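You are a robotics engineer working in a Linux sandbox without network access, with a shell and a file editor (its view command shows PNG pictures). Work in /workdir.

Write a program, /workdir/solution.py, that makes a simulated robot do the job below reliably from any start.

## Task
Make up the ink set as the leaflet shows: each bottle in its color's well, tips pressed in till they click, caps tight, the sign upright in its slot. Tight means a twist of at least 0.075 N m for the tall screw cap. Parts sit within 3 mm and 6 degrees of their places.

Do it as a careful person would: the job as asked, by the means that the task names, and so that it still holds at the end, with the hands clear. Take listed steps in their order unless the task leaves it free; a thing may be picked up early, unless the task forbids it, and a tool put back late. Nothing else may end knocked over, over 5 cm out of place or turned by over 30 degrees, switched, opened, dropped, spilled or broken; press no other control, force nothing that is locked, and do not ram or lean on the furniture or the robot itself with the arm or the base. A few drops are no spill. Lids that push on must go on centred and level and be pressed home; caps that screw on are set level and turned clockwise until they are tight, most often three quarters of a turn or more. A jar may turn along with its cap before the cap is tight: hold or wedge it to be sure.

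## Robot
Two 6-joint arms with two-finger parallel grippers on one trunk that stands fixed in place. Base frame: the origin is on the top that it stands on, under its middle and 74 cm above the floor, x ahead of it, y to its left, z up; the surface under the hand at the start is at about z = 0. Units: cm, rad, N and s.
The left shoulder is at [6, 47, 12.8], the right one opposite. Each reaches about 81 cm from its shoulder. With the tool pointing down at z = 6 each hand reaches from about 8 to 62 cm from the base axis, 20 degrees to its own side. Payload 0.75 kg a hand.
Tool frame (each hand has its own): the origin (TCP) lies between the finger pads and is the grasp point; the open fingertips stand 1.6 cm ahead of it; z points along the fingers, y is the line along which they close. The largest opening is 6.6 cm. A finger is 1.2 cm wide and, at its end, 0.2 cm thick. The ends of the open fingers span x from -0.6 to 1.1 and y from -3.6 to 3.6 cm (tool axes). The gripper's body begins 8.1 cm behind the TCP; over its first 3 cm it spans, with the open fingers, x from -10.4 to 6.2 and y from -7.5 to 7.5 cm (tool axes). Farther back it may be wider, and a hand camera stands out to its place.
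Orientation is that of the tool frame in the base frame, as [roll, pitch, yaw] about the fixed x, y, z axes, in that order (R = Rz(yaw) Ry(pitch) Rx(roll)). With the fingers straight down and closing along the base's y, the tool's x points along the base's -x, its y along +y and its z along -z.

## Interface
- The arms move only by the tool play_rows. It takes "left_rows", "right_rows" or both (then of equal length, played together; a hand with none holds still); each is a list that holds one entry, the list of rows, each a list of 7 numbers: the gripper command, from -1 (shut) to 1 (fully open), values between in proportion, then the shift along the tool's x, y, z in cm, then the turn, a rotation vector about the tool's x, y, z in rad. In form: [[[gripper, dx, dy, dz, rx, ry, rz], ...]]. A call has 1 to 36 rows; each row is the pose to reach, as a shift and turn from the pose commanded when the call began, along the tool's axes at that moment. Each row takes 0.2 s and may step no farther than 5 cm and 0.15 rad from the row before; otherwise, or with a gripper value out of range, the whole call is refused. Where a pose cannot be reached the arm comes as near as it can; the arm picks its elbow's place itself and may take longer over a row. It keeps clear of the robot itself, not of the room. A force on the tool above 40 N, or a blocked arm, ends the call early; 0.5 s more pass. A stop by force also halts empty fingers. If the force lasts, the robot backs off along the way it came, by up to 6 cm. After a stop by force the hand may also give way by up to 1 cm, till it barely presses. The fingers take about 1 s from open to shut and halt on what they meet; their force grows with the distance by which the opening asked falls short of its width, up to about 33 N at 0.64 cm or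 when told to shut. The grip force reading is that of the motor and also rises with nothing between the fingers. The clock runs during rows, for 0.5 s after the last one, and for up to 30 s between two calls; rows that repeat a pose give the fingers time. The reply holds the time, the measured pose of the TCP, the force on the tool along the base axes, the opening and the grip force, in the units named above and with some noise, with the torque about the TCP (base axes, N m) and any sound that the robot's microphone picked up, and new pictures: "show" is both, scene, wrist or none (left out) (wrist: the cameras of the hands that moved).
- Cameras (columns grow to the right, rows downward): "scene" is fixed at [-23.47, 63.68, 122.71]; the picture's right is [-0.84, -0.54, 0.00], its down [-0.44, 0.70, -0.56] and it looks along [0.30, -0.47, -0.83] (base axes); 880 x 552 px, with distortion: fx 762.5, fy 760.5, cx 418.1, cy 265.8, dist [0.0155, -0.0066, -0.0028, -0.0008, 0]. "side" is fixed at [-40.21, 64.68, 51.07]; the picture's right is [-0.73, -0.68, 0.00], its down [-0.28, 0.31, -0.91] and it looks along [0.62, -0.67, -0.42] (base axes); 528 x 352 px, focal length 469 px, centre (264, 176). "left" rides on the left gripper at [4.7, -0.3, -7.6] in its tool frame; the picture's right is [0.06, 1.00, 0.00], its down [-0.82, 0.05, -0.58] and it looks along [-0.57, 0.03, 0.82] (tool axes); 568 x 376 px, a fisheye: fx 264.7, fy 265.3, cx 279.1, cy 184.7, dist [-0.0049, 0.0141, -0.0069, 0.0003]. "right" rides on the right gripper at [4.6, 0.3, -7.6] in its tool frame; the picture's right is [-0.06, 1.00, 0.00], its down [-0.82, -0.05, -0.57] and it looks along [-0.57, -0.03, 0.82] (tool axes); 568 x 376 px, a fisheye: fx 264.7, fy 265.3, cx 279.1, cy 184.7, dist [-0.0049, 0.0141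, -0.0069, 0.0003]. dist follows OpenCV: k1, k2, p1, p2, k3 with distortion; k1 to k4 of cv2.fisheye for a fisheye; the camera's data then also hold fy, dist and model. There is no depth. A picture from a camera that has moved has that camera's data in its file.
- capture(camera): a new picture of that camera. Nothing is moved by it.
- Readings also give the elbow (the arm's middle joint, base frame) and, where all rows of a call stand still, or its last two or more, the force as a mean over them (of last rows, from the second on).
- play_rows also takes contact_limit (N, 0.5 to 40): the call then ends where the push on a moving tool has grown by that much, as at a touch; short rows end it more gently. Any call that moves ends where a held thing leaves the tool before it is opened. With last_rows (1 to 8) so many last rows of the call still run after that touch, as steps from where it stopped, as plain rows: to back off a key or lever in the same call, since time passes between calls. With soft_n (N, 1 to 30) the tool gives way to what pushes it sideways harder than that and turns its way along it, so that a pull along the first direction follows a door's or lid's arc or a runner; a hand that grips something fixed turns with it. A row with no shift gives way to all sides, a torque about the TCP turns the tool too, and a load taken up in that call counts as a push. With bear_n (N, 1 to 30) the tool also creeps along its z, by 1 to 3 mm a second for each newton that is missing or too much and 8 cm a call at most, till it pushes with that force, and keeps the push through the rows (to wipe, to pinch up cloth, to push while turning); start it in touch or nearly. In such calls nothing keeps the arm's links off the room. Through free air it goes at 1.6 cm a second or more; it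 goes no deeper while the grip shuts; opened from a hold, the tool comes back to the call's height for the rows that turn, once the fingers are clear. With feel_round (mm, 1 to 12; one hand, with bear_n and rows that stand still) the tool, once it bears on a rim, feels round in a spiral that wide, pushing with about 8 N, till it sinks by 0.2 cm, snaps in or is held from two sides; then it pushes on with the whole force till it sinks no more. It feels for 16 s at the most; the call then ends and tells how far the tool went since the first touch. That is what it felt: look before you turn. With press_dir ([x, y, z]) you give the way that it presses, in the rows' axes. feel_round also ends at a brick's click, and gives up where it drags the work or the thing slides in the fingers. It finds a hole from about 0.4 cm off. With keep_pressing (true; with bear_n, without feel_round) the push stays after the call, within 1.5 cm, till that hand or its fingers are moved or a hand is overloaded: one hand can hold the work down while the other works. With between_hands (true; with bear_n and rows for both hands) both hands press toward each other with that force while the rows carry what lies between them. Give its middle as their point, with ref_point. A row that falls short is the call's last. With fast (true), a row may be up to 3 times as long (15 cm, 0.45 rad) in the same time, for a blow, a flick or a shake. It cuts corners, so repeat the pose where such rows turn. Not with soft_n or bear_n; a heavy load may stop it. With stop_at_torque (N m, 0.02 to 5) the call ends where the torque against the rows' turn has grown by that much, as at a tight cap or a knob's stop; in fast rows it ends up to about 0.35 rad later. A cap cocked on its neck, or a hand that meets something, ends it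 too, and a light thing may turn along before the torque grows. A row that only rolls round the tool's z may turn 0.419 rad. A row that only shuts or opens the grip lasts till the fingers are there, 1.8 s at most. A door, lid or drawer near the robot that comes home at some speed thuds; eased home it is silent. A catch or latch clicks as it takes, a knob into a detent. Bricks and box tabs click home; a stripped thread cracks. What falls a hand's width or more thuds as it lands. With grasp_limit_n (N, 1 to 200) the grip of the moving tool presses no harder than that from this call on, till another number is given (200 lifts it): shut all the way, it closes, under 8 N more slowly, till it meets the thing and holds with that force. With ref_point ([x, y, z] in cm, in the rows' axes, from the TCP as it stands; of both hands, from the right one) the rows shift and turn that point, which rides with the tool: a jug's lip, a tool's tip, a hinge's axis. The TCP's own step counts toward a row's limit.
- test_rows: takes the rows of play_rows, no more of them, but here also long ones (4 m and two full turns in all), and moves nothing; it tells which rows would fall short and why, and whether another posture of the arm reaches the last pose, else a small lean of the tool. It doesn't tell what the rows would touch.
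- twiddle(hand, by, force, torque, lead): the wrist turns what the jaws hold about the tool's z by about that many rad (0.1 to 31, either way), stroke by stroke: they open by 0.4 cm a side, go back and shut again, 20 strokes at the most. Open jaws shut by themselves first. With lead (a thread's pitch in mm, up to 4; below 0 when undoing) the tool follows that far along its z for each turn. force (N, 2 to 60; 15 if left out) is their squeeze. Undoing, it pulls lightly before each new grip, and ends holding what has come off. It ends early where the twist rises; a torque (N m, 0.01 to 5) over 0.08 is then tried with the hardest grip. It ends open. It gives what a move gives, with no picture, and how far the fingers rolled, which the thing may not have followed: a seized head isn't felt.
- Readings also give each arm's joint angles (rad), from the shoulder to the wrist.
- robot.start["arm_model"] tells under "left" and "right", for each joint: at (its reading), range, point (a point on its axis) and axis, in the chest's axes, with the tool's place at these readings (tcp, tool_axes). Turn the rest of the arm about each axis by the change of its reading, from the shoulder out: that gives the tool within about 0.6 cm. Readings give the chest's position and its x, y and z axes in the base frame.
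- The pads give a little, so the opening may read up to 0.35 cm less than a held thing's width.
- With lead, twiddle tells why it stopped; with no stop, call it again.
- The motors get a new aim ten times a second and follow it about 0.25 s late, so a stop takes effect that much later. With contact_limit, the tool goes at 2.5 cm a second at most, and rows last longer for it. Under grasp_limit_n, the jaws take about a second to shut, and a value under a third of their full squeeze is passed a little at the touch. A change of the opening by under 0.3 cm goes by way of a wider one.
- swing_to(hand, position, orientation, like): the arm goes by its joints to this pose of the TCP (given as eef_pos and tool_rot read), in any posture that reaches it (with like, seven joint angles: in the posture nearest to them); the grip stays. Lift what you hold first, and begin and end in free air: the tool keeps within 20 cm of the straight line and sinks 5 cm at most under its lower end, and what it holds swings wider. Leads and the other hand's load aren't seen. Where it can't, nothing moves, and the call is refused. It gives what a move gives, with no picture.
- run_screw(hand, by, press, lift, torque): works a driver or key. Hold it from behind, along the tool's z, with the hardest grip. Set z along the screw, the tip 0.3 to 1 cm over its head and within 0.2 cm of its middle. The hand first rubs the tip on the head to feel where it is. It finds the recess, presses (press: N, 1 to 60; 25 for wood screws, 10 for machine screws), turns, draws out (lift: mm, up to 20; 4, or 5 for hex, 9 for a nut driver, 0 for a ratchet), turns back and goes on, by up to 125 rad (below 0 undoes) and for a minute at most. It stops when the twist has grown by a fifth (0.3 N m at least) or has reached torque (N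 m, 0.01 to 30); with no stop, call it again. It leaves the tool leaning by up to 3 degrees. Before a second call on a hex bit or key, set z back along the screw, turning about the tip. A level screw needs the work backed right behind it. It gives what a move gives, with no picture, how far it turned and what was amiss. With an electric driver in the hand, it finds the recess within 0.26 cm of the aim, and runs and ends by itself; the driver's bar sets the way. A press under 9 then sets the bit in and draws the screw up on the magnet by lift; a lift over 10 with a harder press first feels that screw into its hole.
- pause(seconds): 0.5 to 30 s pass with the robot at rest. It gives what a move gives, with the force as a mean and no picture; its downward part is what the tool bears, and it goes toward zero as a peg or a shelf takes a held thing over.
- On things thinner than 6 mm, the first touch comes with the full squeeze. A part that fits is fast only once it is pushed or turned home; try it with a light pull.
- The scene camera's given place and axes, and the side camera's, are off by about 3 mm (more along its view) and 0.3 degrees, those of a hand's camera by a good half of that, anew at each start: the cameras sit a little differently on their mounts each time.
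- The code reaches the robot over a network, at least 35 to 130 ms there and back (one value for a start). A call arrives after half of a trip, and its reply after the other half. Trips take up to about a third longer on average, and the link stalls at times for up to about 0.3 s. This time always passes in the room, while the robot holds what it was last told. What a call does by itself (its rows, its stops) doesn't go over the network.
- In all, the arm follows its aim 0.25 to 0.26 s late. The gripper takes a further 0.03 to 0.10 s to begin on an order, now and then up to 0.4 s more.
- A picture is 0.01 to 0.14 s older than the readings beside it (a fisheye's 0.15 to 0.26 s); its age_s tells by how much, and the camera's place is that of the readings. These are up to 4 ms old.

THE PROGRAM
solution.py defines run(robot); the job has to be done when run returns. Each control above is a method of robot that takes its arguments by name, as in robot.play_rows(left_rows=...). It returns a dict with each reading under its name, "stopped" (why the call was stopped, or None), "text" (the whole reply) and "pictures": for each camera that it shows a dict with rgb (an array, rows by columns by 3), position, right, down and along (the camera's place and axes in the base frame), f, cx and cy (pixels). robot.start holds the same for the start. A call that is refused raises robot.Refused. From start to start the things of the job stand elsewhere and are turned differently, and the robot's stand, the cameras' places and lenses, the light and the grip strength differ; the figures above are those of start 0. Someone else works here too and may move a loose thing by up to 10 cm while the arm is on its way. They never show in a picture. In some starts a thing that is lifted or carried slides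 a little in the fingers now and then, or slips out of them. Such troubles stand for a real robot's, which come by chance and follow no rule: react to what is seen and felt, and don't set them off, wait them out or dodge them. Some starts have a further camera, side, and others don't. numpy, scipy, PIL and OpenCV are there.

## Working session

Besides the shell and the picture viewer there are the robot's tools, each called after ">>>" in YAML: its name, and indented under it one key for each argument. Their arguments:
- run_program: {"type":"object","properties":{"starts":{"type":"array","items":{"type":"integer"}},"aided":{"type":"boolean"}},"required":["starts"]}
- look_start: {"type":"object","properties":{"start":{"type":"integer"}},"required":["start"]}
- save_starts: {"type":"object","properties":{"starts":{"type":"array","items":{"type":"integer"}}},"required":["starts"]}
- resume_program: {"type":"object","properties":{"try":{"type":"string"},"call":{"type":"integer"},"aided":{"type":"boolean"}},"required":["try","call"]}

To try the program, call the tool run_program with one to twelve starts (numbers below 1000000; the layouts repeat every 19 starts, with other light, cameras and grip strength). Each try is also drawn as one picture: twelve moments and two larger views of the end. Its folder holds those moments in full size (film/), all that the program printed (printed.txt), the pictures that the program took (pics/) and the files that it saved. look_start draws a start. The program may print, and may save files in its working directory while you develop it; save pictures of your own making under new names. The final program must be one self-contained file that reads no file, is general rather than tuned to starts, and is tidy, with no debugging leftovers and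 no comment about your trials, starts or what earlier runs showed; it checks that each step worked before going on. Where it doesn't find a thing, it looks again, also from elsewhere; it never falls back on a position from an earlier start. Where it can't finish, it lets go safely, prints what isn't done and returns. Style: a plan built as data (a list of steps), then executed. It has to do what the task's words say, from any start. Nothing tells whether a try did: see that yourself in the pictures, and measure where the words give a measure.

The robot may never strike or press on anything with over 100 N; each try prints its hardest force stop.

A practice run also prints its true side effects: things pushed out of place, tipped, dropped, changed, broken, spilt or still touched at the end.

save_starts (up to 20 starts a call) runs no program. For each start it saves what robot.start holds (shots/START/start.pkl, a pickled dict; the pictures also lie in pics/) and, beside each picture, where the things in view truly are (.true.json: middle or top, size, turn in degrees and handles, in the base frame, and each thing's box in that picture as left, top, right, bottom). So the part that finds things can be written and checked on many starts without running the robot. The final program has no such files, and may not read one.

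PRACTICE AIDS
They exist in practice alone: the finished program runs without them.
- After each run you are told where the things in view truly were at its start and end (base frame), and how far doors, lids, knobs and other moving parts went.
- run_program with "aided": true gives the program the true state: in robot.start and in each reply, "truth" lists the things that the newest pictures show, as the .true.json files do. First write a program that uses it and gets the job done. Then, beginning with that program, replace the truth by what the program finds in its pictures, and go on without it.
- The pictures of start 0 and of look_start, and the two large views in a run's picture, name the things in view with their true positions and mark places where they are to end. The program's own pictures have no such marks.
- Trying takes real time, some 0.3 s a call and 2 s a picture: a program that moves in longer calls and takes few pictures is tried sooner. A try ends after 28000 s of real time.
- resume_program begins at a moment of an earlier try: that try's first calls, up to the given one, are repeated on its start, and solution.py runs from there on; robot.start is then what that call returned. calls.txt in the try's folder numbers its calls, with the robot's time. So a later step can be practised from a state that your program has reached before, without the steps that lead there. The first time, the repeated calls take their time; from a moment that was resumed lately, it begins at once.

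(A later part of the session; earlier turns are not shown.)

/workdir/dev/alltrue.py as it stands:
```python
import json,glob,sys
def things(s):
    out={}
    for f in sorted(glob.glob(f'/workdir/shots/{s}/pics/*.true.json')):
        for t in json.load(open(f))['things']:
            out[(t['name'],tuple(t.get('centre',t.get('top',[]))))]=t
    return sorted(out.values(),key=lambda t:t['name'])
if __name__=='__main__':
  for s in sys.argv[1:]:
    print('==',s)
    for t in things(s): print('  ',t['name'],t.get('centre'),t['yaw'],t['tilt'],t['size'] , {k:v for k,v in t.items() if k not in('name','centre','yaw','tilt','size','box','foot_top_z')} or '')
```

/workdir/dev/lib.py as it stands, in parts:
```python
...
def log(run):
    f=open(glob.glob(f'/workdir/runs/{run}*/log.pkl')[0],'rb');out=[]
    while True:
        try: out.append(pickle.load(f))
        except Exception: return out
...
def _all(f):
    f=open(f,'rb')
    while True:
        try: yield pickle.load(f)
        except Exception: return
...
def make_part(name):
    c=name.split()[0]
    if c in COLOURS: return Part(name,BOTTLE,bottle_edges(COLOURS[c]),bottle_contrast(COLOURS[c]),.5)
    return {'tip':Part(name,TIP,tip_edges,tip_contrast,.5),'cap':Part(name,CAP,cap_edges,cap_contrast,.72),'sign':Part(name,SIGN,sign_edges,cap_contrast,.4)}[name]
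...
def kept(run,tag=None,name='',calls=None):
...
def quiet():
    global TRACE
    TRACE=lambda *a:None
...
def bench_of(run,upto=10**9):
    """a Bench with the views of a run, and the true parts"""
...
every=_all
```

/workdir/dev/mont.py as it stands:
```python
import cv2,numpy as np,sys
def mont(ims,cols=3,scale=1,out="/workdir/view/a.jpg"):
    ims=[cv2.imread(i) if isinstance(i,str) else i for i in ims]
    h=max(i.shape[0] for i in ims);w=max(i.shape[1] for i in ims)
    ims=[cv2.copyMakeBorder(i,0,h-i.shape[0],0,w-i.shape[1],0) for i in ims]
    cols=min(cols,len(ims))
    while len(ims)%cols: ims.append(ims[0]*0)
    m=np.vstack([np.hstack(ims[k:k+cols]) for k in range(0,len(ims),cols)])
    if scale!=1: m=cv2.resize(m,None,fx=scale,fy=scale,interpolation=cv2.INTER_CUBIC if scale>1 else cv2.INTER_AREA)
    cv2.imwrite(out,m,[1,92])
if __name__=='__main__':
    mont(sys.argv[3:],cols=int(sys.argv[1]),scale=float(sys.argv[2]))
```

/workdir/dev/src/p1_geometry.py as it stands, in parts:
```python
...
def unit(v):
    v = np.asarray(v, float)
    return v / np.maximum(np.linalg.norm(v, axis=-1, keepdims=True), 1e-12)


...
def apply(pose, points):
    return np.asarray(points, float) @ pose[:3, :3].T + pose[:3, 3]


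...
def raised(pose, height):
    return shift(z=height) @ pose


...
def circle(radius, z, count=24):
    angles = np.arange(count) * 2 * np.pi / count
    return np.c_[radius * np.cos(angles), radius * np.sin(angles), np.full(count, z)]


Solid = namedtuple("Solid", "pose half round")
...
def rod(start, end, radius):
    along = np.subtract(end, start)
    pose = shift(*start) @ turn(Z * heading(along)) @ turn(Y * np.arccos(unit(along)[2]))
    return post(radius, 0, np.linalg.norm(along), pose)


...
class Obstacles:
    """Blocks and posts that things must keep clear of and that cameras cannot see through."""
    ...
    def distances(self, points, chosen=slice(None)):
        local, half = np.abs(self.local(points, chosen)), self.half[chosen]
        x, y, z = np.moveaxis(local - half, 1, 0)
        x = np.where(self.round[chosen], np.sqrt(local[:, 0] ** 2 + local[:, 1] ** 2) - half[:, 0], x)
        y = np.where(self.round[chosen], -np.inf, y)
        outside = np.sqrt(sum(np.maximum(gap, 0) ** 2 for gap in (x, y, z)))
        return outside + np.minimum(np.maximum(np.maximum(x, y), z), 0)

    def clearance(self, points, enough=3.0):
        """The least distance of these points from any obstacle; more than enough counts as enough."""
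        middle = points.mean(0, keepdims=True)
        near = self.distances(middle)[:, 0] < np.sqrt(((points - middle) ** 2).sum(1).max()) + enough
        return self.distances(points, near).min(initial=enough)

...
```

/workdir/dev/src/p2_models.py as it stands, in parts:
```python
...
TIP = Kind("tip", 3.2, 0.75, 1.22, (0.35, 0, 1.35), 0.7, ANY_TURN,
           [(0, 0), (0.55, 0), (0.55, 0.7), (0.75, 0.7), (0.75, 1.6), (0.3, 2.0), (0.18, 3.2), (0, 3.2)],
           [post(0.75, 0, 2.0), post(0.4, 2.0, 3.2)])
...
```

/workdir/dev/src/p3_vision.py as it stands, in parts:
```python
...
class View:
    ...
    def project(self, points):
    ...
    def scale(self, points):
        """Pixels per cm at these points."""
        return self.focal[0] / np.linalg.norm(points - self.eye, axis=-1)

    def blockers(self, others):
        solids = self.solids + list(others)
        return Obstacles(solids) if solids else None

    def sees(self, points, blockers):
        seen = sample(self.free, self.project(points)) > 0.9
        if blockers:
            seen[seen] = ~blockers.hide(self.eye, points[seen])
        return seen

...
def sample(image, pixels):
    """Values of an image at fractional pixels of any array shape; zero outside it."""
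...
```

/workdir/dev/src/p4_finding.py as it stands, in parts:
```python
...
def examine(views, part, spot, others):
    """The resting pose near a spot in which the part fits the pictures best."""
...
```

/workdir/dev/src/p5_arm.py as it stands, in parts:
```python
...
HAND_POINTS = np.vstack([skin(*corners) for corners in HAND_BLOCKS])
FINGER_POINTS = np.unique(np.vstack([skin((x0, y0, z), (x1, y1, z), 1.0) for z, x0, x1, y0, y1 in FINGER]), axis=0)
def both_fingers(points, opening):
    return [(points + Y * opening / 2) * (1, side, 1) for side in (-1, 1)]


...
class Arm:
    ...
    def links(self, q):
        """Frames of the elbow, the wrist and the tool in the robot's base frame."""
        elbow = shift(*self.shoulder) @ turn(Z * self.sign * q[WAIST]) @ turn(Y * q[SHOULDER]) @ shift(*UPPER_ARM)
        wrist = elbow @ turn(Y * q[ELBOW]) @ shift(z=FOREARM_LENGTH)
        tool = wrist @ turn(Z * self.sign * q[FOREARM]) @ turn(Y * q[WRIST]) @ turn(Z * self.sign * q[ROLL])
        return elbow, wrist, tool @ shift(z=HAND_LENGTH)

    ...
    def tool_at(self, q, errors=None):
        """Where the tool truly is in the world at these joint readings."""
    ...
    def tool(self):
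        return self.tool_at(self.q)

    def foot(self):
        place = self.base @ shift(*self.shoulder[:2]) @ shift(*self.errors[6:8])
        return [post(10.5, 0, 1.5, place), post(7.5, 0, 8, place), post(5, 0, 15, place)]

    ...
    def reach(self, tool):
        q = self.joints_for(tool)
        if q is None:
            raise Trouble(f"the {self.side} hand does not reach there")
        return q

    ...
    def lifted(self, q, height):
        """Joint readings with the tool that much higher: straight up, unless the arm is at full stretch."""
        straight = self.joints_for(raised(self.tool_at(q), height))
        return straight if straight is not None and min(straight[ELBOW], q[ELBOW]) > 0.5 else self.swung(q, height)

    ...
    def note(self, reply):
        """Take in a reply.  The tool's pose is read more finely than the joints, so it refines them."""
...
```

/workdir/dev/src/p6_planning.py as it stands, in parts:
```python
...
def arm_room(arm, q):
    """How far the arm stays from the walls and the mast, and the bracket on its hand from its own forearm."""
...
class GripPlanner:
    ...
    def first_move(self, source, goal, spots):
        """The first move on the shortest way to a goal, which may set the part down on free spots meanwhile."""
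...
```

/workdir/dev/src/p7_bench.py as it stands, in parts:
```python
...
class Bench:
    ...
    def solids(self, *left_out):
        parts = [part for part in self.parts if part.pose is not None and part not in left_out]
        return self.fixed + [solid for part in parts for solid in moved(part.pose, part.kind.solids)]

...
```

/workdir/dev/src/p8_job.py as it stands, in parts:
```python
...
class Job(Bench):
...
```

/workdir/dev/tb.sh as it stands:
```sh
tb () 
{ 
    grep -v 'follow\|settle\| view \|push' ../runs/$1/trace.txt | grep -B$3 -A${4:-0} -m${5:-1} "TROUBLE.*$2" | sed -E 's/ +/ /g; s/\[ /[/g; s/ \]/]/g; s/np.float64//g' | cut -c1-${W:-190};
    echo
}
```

View /workdir/view/a.jpg

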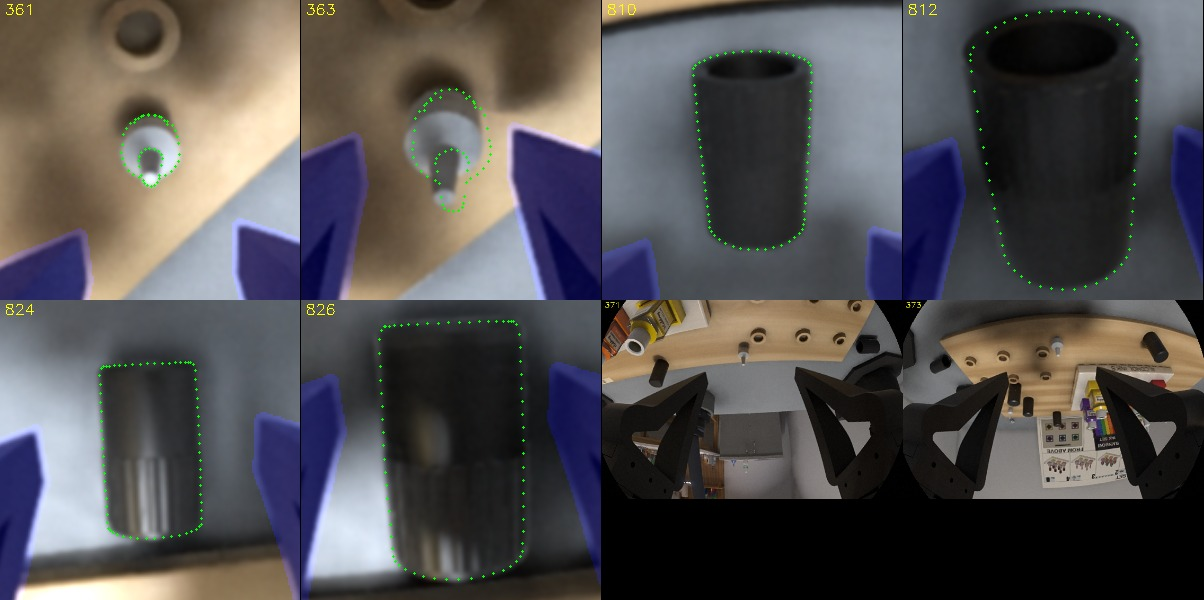

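```bash
cd /workdir/dev && cat > t7.py <<'E'
from lib import *
# cap ends: centre vs rim of the end facing the camera
for r in sorted(glob.glob('/workdir/runs/02*/keep.pkl')):
    r=r.split('/')[-2]
    try: ks=[k for k in kept(r,'confirm','cap') if abs(k.after[2,2])<.5]
    except Exception as e: print(r,'x',e);continue
    for k in ks:
        v=k.views[-1];pose=k.after
        for z,o in((0,-1),(4.2,1)):
            c=o*unit(v.eye-apply(pose,Z*z))@pose[:3,2]
            if c>.15:
                f=lambda rad:np.median(sample(v.image,v.project(apply(pose,circle(rad,z,12)))))
                print(r,k.n,z,'cos %.2f scale %.0f'%(c,v.scale(pose[:3,3])),'in %.0f rim %.0f around %.0f'%(f(.4),f(1.05),np.median(sample(v.image,v.project(apply(pose,Z*z)+circle(4,0))))))
E
python3 t7.py; grep STEP ../runs/027_start67/trace.txt | tail -1; W=200 ./tr 027_start67 36 75 'follow| view '
```

```text
021_start0 1753 4.2 cos 0.66 scale 19 in 1 rim 2 around 31
021_start0 1755 4.2 cos 0.90 scale 22 in 1 rim 11 around 55
027_start67 810 0 cos 0.30 scale 22 in 15 rim 31 around 75
027_start67 812 4.2 cos 0.45 scale 26 in 8 rim 18 around 31
027_start67 843 4.2 cos 0.74 scale 20 in 10 rim 7 around 43
027_start67 845 4.2 cos 0.96 scale 23 in 21 rim 21 around 120
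027_start67 946 4.2 cos 0.70 scale 19 in 0 rim 0 around 10
027_start67 948 4.2 cos 0.95 scale 23 in 20 rim 20 around 114
[1038 1614s] STEP hands clear cpu 140
[37 119s] search cap 2 [18.4 -34.45 1.24] 2
[37 119s] travel right 0 0 1.9 [0.75 0.48 1.39 -0.54 1.44 2.01]
[39 122s] travel right 0 0 1.9 [0.11 0.46 1.41 0.41 1.42 -1.96]
[41 130s] sighting cap [18.49 -34.69 1.24] L True 0.8 67 err[-0.1 -1.9 0.4] tilt 90/90
[41 130s] sighting cap [21.07 -27.93 1.25] L True 0.7 63 err[-0.3 -1.3 0.5] tilt 90/89
[41 130s] sighting tip [16.56 -20.05 2.76] U False 0.63 49 err[0.6 -0.5 -0.4] tilt 0/0
[41 130s] sighting tip [-14.2 -3.61 2.81] U False 0.61 42 err[0. -0.1 0.1] tilt 0/0
[41 130s] sighting tip [-15.09 2.6 2.82] U False 0.6 43 err[0.1 -0. 0.2] tilt 0/0
[41 130s] sighting tip [5.76 -30.99 2.84] U False 0.57 37 err?
[41 130s] sighting tip [-20.8 7.81 1.62] U False 0.49 37 err[-0. 0.1 0.2] tilt 0/0
[41 130s] sighting tip [5.54 25.96 2.8] U False 0.32 11 err?
[41 130s] search tip 1 [5.54 25.96 2.8] 1
[41 130s] travel right 0 0 1.9 [0.1 -0.45 1.9 0. 1.6 0.]
[42 149s] travel left 0 0 1.7 [0.19 0.57 1.33 0.31 1.91 -2.54]
[44 155s] travel left 0 3 1.7 [0.72 -0.64 2.73 -0.66 0.4 0.82]
[46 162s] sighting tip [-6.96 -36.89 1.6] U False 0.3 29 err[7.4 -5.9 -0.] tilt 0/0
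[46 162s] search tip 1 [-6.96 -36.89 1.6] 1
[46 162s] travel left 0 0 1.9 [0.1 -0.45 1.9 0. 1.6 0.]
[47 172s] travel right 0 0 1.9 [0.49 0.06 1.99 0.15 1.53 -2.72]
[49 178s] travel right 0 0 1.9 [1.81 -0.2 2.37 -0.66 1.45 2.4]
[51 187s] sighting tip [-7.75 -36.24 1.57] U True 0.39 45 err[-0.5 0.6 -0.3] tilt 0/0
[51 187s] STEP green bottle in its well cpu 83
[51 187s] PICK green bottle left tilt 0 cost 1.51 [4.71 29.6 4.33] U -> [3.4 7. 3.22] U
[51 187s] travel right 0 0 1.9 [0.1 -0.45 1.9 0. 1.6 0.]
[52 198s] travel left 0 0 1.9 [0.45 -0.07 2.05 -0.08 1.18 -0.69]
[54 202s] confirm green bottle 0.51 0.51 15 [0.38 0.22 0.03 0. 0. 0.41] err[-0.5 0.2 0.3] tilt 0/0 
[56 205s] confirm green bottle 0.46 0.38 20 [-0.03 0.07 0.11 0. 0. 0.1] err[-0.5 0.3 0.5] tilt 0/0 
[56 205s] settle [-1.72 0.64 -4.75 0.48 0.66 -0.08] 0.6
[57 206s] settle [-0.56 0.16 -0.51 0.29 0.05 -0.13] 0.4
[58 207s] closed green bottle 2.73
[58 207s] slip [0.2 -0.4 0.01 -0.1 0.18 0.12]
[59 209s] travel left 3 0 1.3 [0.94 0.34 1.45 -0.08 1.37 -0.61]
[61 213s] inhand green bottle (np.float64(0.51), '[-0.66 0.01 -0.33 0. -2.53 -0.]') 17 err[-0.1 -1.6 0.] tilt 0/0 err[-0.1 -0.9 0.3] tilt 3/0 
[63 215s] inhand green bottle (np.float64(0.48), '[-0.14 0.03 0.53 0.01 -1.66 0.]') 17 err[0.1 -1.4 -0.2] tilt 1/1 err[0.2 -0.6 -0.8] tilt 1/1 
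[63 215s] settle [-0.67 0.96 -13.46 0.62 0.98 0.05] 0.8
[64 216s] settle [-0.39 1.16 -6.87 0.13 0.68 0.] 0.4
[65 218s] settle [-0.1 0.93 -2.97 -0.21 0.45 -0.03] 0.6
[66 219s] settle [-0.11 1.03 -1.56 -0.32 0.43 -0.03] 0.8
[67 220s] settle [0.11 -0.73 0.98 -0.96 0.33 -0.01] 0.6
[68 220s] push 0.22 N 0.9 [1.15 5.25 -0.49 -0.14 -1.01 1.59] [3.34 6.55] [-0.3, 1.4, 3.0] 2.73
[69 221s] push 0.31 N 5.0 [0.98 7.2 -0.45 -0.49 -3.07 1.71] [3.37 6.53] [-0.9, 3.1, 6.1] 2.73
[69 221s] LOWERED green bottle [0. 0. 0.] [-0.2 0.28 13.51 1.14 -0.23 0.04]
[72 224s] inhand green bottle (np.float64(0.47), '[-0.02 0.02 0.79 0.01 -1.43 0.]') (np.float64(0.53), '[-1.35 0.05 -0.59 0.01 -3.42 0.]') 17 err[-0.1 -1.7 0.2] tilt 1/1 err[-0. -1. -0.6] tilt 1/1 
[72 224s] settle [-0.49 1.57 -11.6 1.06 0.98 -0.16] 0.6
[73 226s] settle [0.41 0.46 -5.84 0.5 0.39 -0.15] 1.0
[74 227s] settle [-0.16 0.09 -3.35 0.28 0.38 0.2] 0.4
[75 228s] settle [-0.33 -0. -1.45 0.2 0.36 0.18] 0.3
```

```bash
cd /workdir/dev && ls ../runs | tr '\n' ' '; du -sh ../runs; df -h /workdir | tail -1; grep -l 'sighting cap.* L True' ../runs/*/trace.txt; cat > t8.py <<'E'
from lib import *
import re
for r in sys.argv[1:]:
    tr=open(f'/workdir/runs/{r}/trace.txt').read()
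    n=int(re.findall(r'\[(\d+) \d+s\] STEP',tr)[2])
    b,T=bench_of(r,n);p=make_part('cap')
    for t in T:
        if 'cap' in t[0] and t[3]>45:
            s=examine(b.views,p,t[1][:2],b.solids());pose=s.pose;print(r,t[1],t[3],round(s.score,2))
            for z,o in((0,-1),(4.2,1)):
              for v in b.views:
                c=o*unit(v.eye-apply(pose,Z*z))@pose[:3,2]
                if c>.25 and v.scale(pose[:3,3])>9 and v.sees(apply(pose,circle(.4,z,8)),v.blockers(b.solids())).all():
                    f=lambda rad,z=z,q=50:np.percentile(sample(v.image,v.project(apply(pose,circle(rad,z,12)))).mean(1),q)
                    print('   ',v.call,z,'cos %.2f sc %.0f'%(c,v.scale(pose[:3,3])),'in %.0f rim %.0f/%.0f around %.0f'%(f(.4),f(1.05),f(1.05,z,25),np.median(sample(v.image,v.project(apply(pose,Z*z)+circle(4,0))))),' r %.2f'%((f(.4)+1)/(f(1.05)+1)))
E

```

```text
002_start8 003_start8 004_start0 004_start9 005_start8 006_start8 007_start8 008_start8 009_start8 010_start8 011_start8 012_start8 013_start8 014_start8 015_start8 016_start8 017_start8 018_start8 019_start8 020_start19 020_start20 020_start21 020_start22 020_start24 020_start26 020_start28 020_start29 020_start32 020_start37 021_start0 021_start3 021_start8 022_start8 023_start8 024_start8 025_start8 026_start38 026_start40 026_start41 026_start48 027_start57 027_start59 027_start60 027_start67 2.7G	../runs
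/dev/vda        252G  4.4G   77G   6% /
../runs/026_start38/trace.txt
../runs/026_start40/trace.txt
../runs/026_start48/trace.txt
../runs/027_start57/trace.txt
../runs/027_start59/trace.txt
../runs/027_start67/trace.txt
```

```bash
cd /workdir/dev && (python3 t8.py 026_start38 026_start40 026_start48 > /tmp/a.txt & python3 t8.py 027_start57 027_start59 027_start67 > /tmp/b.txt; wait); cat /tmp/a.txt /tmp/b.txt
```

```text
026_start38 [ -1.6 -35.2   1.2] 89 0.72
    52 0 cos 0.61 sc 14 in 2 rim 15/8 around 87  r 0.21
    58 0 cos 0.42 sc 11 in 10 rim 32/12 around 75  r 0.35
    54 4.2 cos 0.62 sc 12 in 19 rim 21/19 around 112  r 0.92
    56 4.2 cos 0.57 sc 13 in 22 rim 23/21 around 114  r 0.93
026_start38 [-11.6 -35.1   1.2] 89 0.68
    28 0 cos 0.30 sc 9 in 10 rim 28/11 around 79  r 0.37
    52 0 cos 0.43 sc 12 in 11 rim 44/15 around 121  r 0.27
    58 0 cos 0.60 sc 14 in 1 rim 8/6 around 54  r 0.25
    54 4.2 cos 0.62 sc 11 in 19 rim 20/17 around 120  r 0.92
    56 4.2 cos 0.60 sc 12 in 21 rim 23/21 around 133  r 0.92
026_start40 [ -4.9 -34.8   1.2] 89 0.7
    44 0 cos 0.59 sc 15 in 2 rim 16/7 around 91  r 0.19
    49 0 cos 0.72 sc 13 in 1 rim 15/10 around 101  r 0.14
    46 4.2 cos 0.61 sc 13 in 23 rim 25/22 around 131  r 0.93
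    52 4.2 cos 0.54 sc 13 in 26 rim 28/24 around 140  r 0.94
    85 4.2 cos 0.73 sc 9 in 21 rim 24/19 around 114  r 0.86
026_start40 [ 21.1 -24.7   1.2] 89 0.6
    42 0 cos 0.61 sc 15 in 2 rim 13/6 around 68  r 0.20
026_start48 [ 18.5 -34.5   1.2] 90 0.7
    37 0 cos 0.48 sc 15 in 2 rim 15/6 around 62  r 0.21
    41 0 cos 0.48 sc 15 in 3 rim 16/5 around 60  r 0.22
    45 0 cos 0.62 sc 15 in 2 rim 20/11 around 87  r 0.12
    43 4.2 cos 0.61 sc 13 in 21 rim 23/22 around 138  r 0.90
026_start48 [ 21.1 -27.8   1.2] 89 0.7
    37 0 cos 0.61 sc 14 in 2 rim 14/11 around 79  r 0.18
    41 0 cos 0.61 sc 15 in 1 rim 13/12 around 75  r 0.17
    45 0 cos 0.35 sc 16 in 9 rim 26/16 around 30  r 0.36
027_start57 [ -1.6 -35.3   1.2] 89 0.69
    42 0 cos 0.79 sc 13 in 1 rim 11/6 around 78  r 0.16
    46 0 cos 0.52 sc 13 in 3 rim 14/7 around 53  r 0.27
    44 4.2 cos 0.62 sc 13 in 18 rim 20/18 around 109  r 0.90
    48 4.2 cos 0.58 sc 13 in 22 rim 24/23 around 119  r 0.94
027_start57 [-11.6 -35.1   1.2] 89 0.68
    28 0 cos 0.33 sc 9 in 9 rim 28/12 around 90  r 0.33
    42 0 cos 0.61 sc 12 in 3 rim 24/13 around 104  r 0.14
    46 0 cos 0.60 sc 15 in 5 rim 18/10 around 86  r 0.30
    44 4.2 cos 0.62 sc 11 in 17 rim 17/15 around 112  r 0.96
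    48 4.2 cos 0.61 sc 13 in 21 rim 22/20 around 133  r 0.96
027_start59 [ -4.9 -34.8   1.2] 89 0.67
    39 0 cos 0.60 sc 15 in 2 rim 20/9 around 99  r 0.14
    41 4.2 cos 0.61 sc 13 in 27 rim 30/28 around 148  r 0.90
027_start59 [ 21.1 -24.7   1.2] 89 0.66
    37 0 cos 0.60 sc 15 in 3 rim 17/11 around 78  r 0.20
027_start67 [ 18.5 -34.5   1.2] 90 0.72
    37 0 cos 0.49 sc 15 in 2 rim 13/7 around 51  r 0.23
    39 0 cos 0.62 sc 15 in 1 rim 12/9 around 69  r 0.15
    30 4.2 cos 0.28 sc 9 in 19 rim 36/19 around 106  r 0.55
    41 4.2 cos 0.59 sc 13 in 18 rim 21/19 around 122  r 0.86
027_start67 [ 21.1 -27.8   1.2] 89 0.62
    37 0 cos 0.60 sc 15 in 1 rim 11/10 around 66  r 0.19
    39 0 cos 0.36 sc 17 in 5 rim 15/3 around 22  r 0.36
```

```bash
cd /workdir/dev && source tb.sh; W=230 tb 027_start59 'stopped' 7 3 3 | head -50;  W=230 tb 027_start59 'clear way' 3 1 3
```

```text
[276 494s] confirm purple bottle 0.59 0.59 12 [-0.09 1.12 0.02 0. 0. -0.48] err[0.9 -0.9 0.2] tilt 0/0 
[276 494s] STEP yellow bottle in its well cpu 124
[276 494s] PICK yellow bottle left tilt 0 cost 1.89 [-5.08 34.19 3.13] U -> [-3.4 -7. 3.22] U
[276 494s] travel left 0 0 1.9 [0.53 -0.58 2.53 -0.03 1.23 -0.7]
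[278 500s] confirm yellow bottle 0.53 0.53 14 [0.66 0.05 0.04 0. 0. 0.86] err[-0.1 -0.1 0.3] tilt 0/0 
[280 502s] confirm yellow bottle 0.57 0.55 20 [0.02 -0.06 0.17 0. 0. 1.28] err[-0.1 -0.2 0.5] tilt 0/0 
[281 504s] ! play_rows {'left hand out of reach, approached as far as the arm can': "row 1 (row 1: the arm would meet the robot's body; short by 0.5 cm and 0.017 rad)"}
[281 504s] TROUBLE the left arm was stopped on its way
[284 507s] STEP yellow bottle in its well cpu 125
[284 507s] PICK yellow bottle left tilt 0 cost 1.89 [-5.01 34.18 3.15] U -> [-3.4 -7. 3.22] U
[284 507s] travel left 0 0 1.8 [0.51 -0.58 2.53 -0.03 1.23 0.88]
[286 511s] confirm yellow bottle 0.65 0.65 15 [-1.15 -0.3 -0.02 0. 0. 0.81] err[-1.2 -0.5 0.5] tilt 0/0 
[287 513s] ! play_rows {'left hand out of reach, approached as far as the arm can': "row 5 (row 5: the arm would meet the robot's body; short by 0.5 cm and 0.0 rad)"}
[287 513s] TROUBLE the left arm was stopped on its way
[290 516s] STEP yellow bottle in its well cpu 125
[290 516s] PICK yellow bottle left tilt 0 cost 1.99 [-5.12 34.15 3.15] U -> [-3.4 -7. 3.22] U
[290 516s] travel left 0 0 1.9 [0.54 -0.6 2.54 -0.03 1.24 -2.22]
[292 523s] confirm yellow bottle 0.54 0.54 14 [0.98 -0.49 0.01 0. 0. 0.64] err[-0.2 -0.9 0.5] tilt 0/0 
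[293 524s] ! play_rows {'left hand out of reach, approached as far as the arm can': "row 5 (row 5: the arm would meet the robot's body; short by 0.8 cm and 0.0 rad)"}
[293 524s] TROUBLE the left arm was stopped on its way
[296 528s] STEP yellow bottle in its well cpu 126
[296 528s] PICK yellow bottle left tilt 15 cost 2.19 [-5.02 34.11 3.15] U -> [-3.4 -7. 3.22] U
[296 528s] travel left 0 0 1.9 [0.65 -0.4 2.42 -0.14 1.4 2.65]

[421 694s] LOWERED tip [0. 0. 0.] [-0.34 -0.15 -0.44 0.12 0.27 0.31]
[424 697s] STEP purple tip clicked in cpu 136
[424 697s] PICK tip right tilt -38 cost 3.1 [-20.44 -30.66 0.73] L -> [3.39 -6.89 8.72] U
[424 697s] TROUBLE the right hand has no clear way
[426 699s] STEP purple tip clicked in cpu 136
[426 699s] PICK tip right tilt -38 cost 5.1 [-20.44 -30.66 0.73] L -> [3.39 -6.89 8.72] U
[426 699s] TROUBLE the right hand has no clear way
[428 701s] STEP purple tip clicked in cpu 136
[428 701s] PICK tip right tilt -38 cost 7.1 [-20.44 -30.66 0.73] L -> [3.39 -6.89 8.72] U
[428 701s] TROUBLE the right hand has no clear way
[430 703s] STEP purple tip clicked in cpu 137
```

```bash
cd /workdir/dev && cat >> lib.py <<'E'
def job_at(run,call):
    quiet()
    class Rb: start=next(_all(f'/workdir/runs/{run}/log.pkl'))[2]
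    job=Job(Rb);st=[x for x in _all(f'/workdir/runs/{run}/states.pkl') if x['n']<=call][-1]
    job.base=st['base'];job.fixed=[Solid(*x) for x in st['fixed']];job.on_bottle={k:job.parts[i] for k,i in st['on'].items()};job.__dict__.update(st.get('more',{}))
    for a,x in zip(job.arms,st['arms']): a.__dict__.update(x)
    for p,x in zip(job.parts,st['parts']): p.__dict__.update(x)
    job.n=st['n'];return job
E
cat > t9.py <<'E'
from lib import *
r='027_start59';j=job_at(r,276);a=j.arms[0]
rows=[]
for i,(n,kw,x) in enumerate(every(f'/workdir/runs/{r}/log.pkl')):
    if 279<=i<=304 and 'left_opening' in x:
        a.note(x);el,wr,tool=a.links(a.q);P=apply(tool,HAND_POINTS)
        print(i,any('out of reach' in k for k in x),a.q,'wrist-sh %.1f'%np.linalg.norm(wr[:3,3]-a.shoulder),'foot %.1f'%Obstacles(a.foot()).clearance(apply(a.tool,HAND_POINTS),20),'upper %.1f'%Obstacles([rod(a.shoulder,apply(el,-X*5.955),0.01)]).clearance(P,30),tool[:3,3]-a.shoulder)
j=job_at(r,424);a=j.arms[1];p=min((p for p in j.tips if p.pose is not None),key=lambda p:np.linalg.norm(p.middle-(-20.4,-30.6,0)))
pl=GripPlanner(j.arms,TIP,j.solids(p),[]);m,_=pl.first_move(p.pose,raised(j.bottles['purple'].pose,5.5),[])
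q=a.reach(m.source@m.grip);hand=np.vstack([HAND_POINTS,*both_fingers(FINGER_POINTS,6.6)])
for h in(0,2,5,8,11,15,20):
    g=a.lifted(q,h);d=Obstacles(j.solids()).distances(apply(a.tool_at(g),hand)).min(1);print(h,g,round(arm_room(a,g),1),d.min().round(1),d.argmin(),len(j.fixed))
for s in np.linspace(0,1,9):
    g=a.q*(1-s)+s*a.lifted(q,15);d=Obstacles(j.solids()).distances(apply(a.tool_at(g),hand)).min(1);print(s,g,round(arm_room(a,g),1),d.min().round(1),d.argmin())
E
python3 t9.py
```

```text
279 False [ 0.537 -0.462  2.657 -0.035  0.961 -0.676] wrist-sh 20.2 foot 4.8 upper 10.0 [14.035 -7.701 -7.999]
280 False [ 0.536 -0.461  2.658 -0.034  0.961 -0.677] wrist-sh 20.2 foot 4.8 upper 10.0 [14.019 -7.697 -8.018]
281 True [ 0.536 -0.461  2.658 -0.034  0.961 -0.677] wrist-sh 20.2 foot 4.8 upper 10.0 [14.002 -7.677 -8.041]
282 False [ 0.53  -0.461  2.659 -0.033  0.958 -0.685] wrist-sh 20.2 foot 4.8 upper 10.0 [14.06  -7.626 -8.063]
283 False [ 0.534 -0.58   2.545 -0.033  1.19  -0.684] wrist-sh 23.4 foot 5.9 upper 10.7 [14.063 -7.6   -3.121]
284 False [ 0.534 -0.58   2.544 -0.033  1.191 -0.684] wrist-sh 23.4 foot 5.9 upper 10.7 [14.073 -7.609 -3.104]
285 False [ 0.504 -0.581  2.53  -0.037  1.229  0.876] wrist-sh 23.8 foot 4.3 upper 10.3 [14.049 -6.948 -2.681]
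286 False [ 0.504 -0.581  2.529 -0.037  1.23   0.877] wrist-sh 23.8 foot 4.3 upper 10.3 [14.056 -6.959 -2.661]
287 True [ 0.516 -0.48   2.654 -0.031  0.973  0.897] wrist-sh 20.3 foot 3.7 upper 9.2 [14.204 -7.468 -7.623]
288 False [ 0.516 -0.478  2.654 -0.03   0.97   0.903] wrist-sh 20.3 foot 3.7 upper 9.2 [14.216 -7.49  -7.653]
289 False [ 0.51  -0.594  2.541 -0.032  1.197  0.907] wrist-sh 23.5 foot 4.1 upper 10.0 [14.258 -7.301 -2.781]
290 False [ 0.51  -0.594  2.54  -0.032  1.197  0.906] wrist-sh 23.5 foot 4.1 upper 10.1 [14.279 -7.315 -2.751]
291 False [ 0.543 -0.598  2.534 -0.038  1.239 -2.204] wrist-sh 23.7 foot 4.3 upper 10.3 [13.558 -7.347 -2.508]
292 False [ 0.543 -0.598  2.534 -0.038  1.239 -2.203] wrist-sh 23.7 foot 4.3 upper 10.3 [13.559 -7.355 -2.499]
293 True [ 0.539 -0.512  2.637 -0.033  1.038 -2.207] wrist-sh 20.8 foot 3.7 upper 9.2 [13.662 -7.493 -6.678]
294 False [ 0.537 -0.512  2.638 -0.034  1.037 -2.21 ] wrist-sh 20.8 foot 3.7 upper 9.2 [13.664 -7.464 -6.698]
295 False [ 0.524 -0.611  2.516 -0.033  1.256 -2.23 ] wrist-sh 24.2 foot 4.8 upper 10.8 [13.836 -7.283 -1.822]
296 False [ 0.524 -0.612  2.516 -0.033  1.255 -2.23 ] wrist-sh 24.2 foot 4.8 upper 10.8 [13.861 -7.287 -1.798]
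297 False [ 0.637 -0.393  2.416 -0.135  1.401  2.649] wrist-sh 26.9 foot 6.7 upper 11.3 [14.043 -7.097 -2.13 ]
298 False [ 0.638 -0.393  2.416 -0.136  1.401  2.652] wrist-sh 27.0 foot 6.7 upper 11.3 [14.055 -7.104 -2.112]
299 False [ 0.638 -0.393  2.415 -0.136  1.402  2.652] wrist-sh 27.0 foot 6.7 upper 11.3 [14.066 -7.115 -2.1  ]
300 False [ 0.655 -0.285  2.545 -0.15   1.135  2.679] wrist-sh 23.4 foot 2.4 upper 9.1 [13.993 -7.337 -7.785]
301 False [ 0.655 -0.284  2.545 -0.15   1.135  2.68 ] wrist-sh 23.4 foot 2.4 upper 9.1 [13.984 -7.334 -7.802]
302 False [ 0.655 -0.265  2.545 -0.151  1.13   2.681] wrist-sh 23.4 foot 2.5 upper 9.1 [13.933 -7.264 -8.132]
303 False [ 0.654 -0.251  2.547 -0.152  1.129  2.681] wrist-sh 23.3 foot 2.5 upper 9.1 [13.827 -7.157 -8.371]
304 False [ 0.653 -0.25   2.547 -0.152  1.13   2.676] wrist-sh 23.3 foot 2.5 upper 9.2 [13.824 -7.127 -8.381]
0 [ 2.282  0.267  2.356 -0.616  1.285  2.744] 3.0 1.6 44 29
2 [ 2.282  0.2    2.35  -0.605  1.343  2.698] 3.0 1.7 44 29
5 [ 2.282  0.107  2.331 -0.594  1.433  2.631] 3.0 2.4 44 29
8 [ 2.282  0.023  2.302 -0.588  1.524  2.564] 3.0 4.5 44 29
11 [ 2.282 -0.05   2.261 -0.589  1.616  2.498] 3.0 7.3 44 29
15 [ 2.282 -0.129  2.192 -0.599  1.735  2.41 ] 3.0 11.1 44 29
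20 [ 2.282 -0.198  2.082 -0.627  1.878  2.298] 2.4 9.5 22 29
0.0 [1.287 0.605 0.893 0.034 1.518 0.099] 3.0 3.8 58
0.125 [ 1.411  0.513  1.055 -0.045  1.545  0.388] 3.0 5.1 58
0.25 [ 1.536  0.421  1.217 -0.124  1.573  0.677] 0.7 0.8 22
0.375 [ 1.66   0.33   1.38  -0.203  1.6    0.965] -3.1 -1.1 22
0.5 [ 1.785  0.238  1.542 -0.282  1.627  1.254] -3.1 -1.5 22
0.625 [ 1.909  0.146  1.705 -0.362  1.654  1.543] -1.3 -0.9 22
0.75 [ 2.033  0.055  1.867 -0.441  1.681  1.832] 1.7 0.9 22
0.875 [ 2.158 -0.037  2.03  -0.52   1.708  2.121] 3.0 5.3 22
1.0 [ 2.282 -0.129  2.192 -0.599  1.735  2.41 ] 3.0 11.1 44
```

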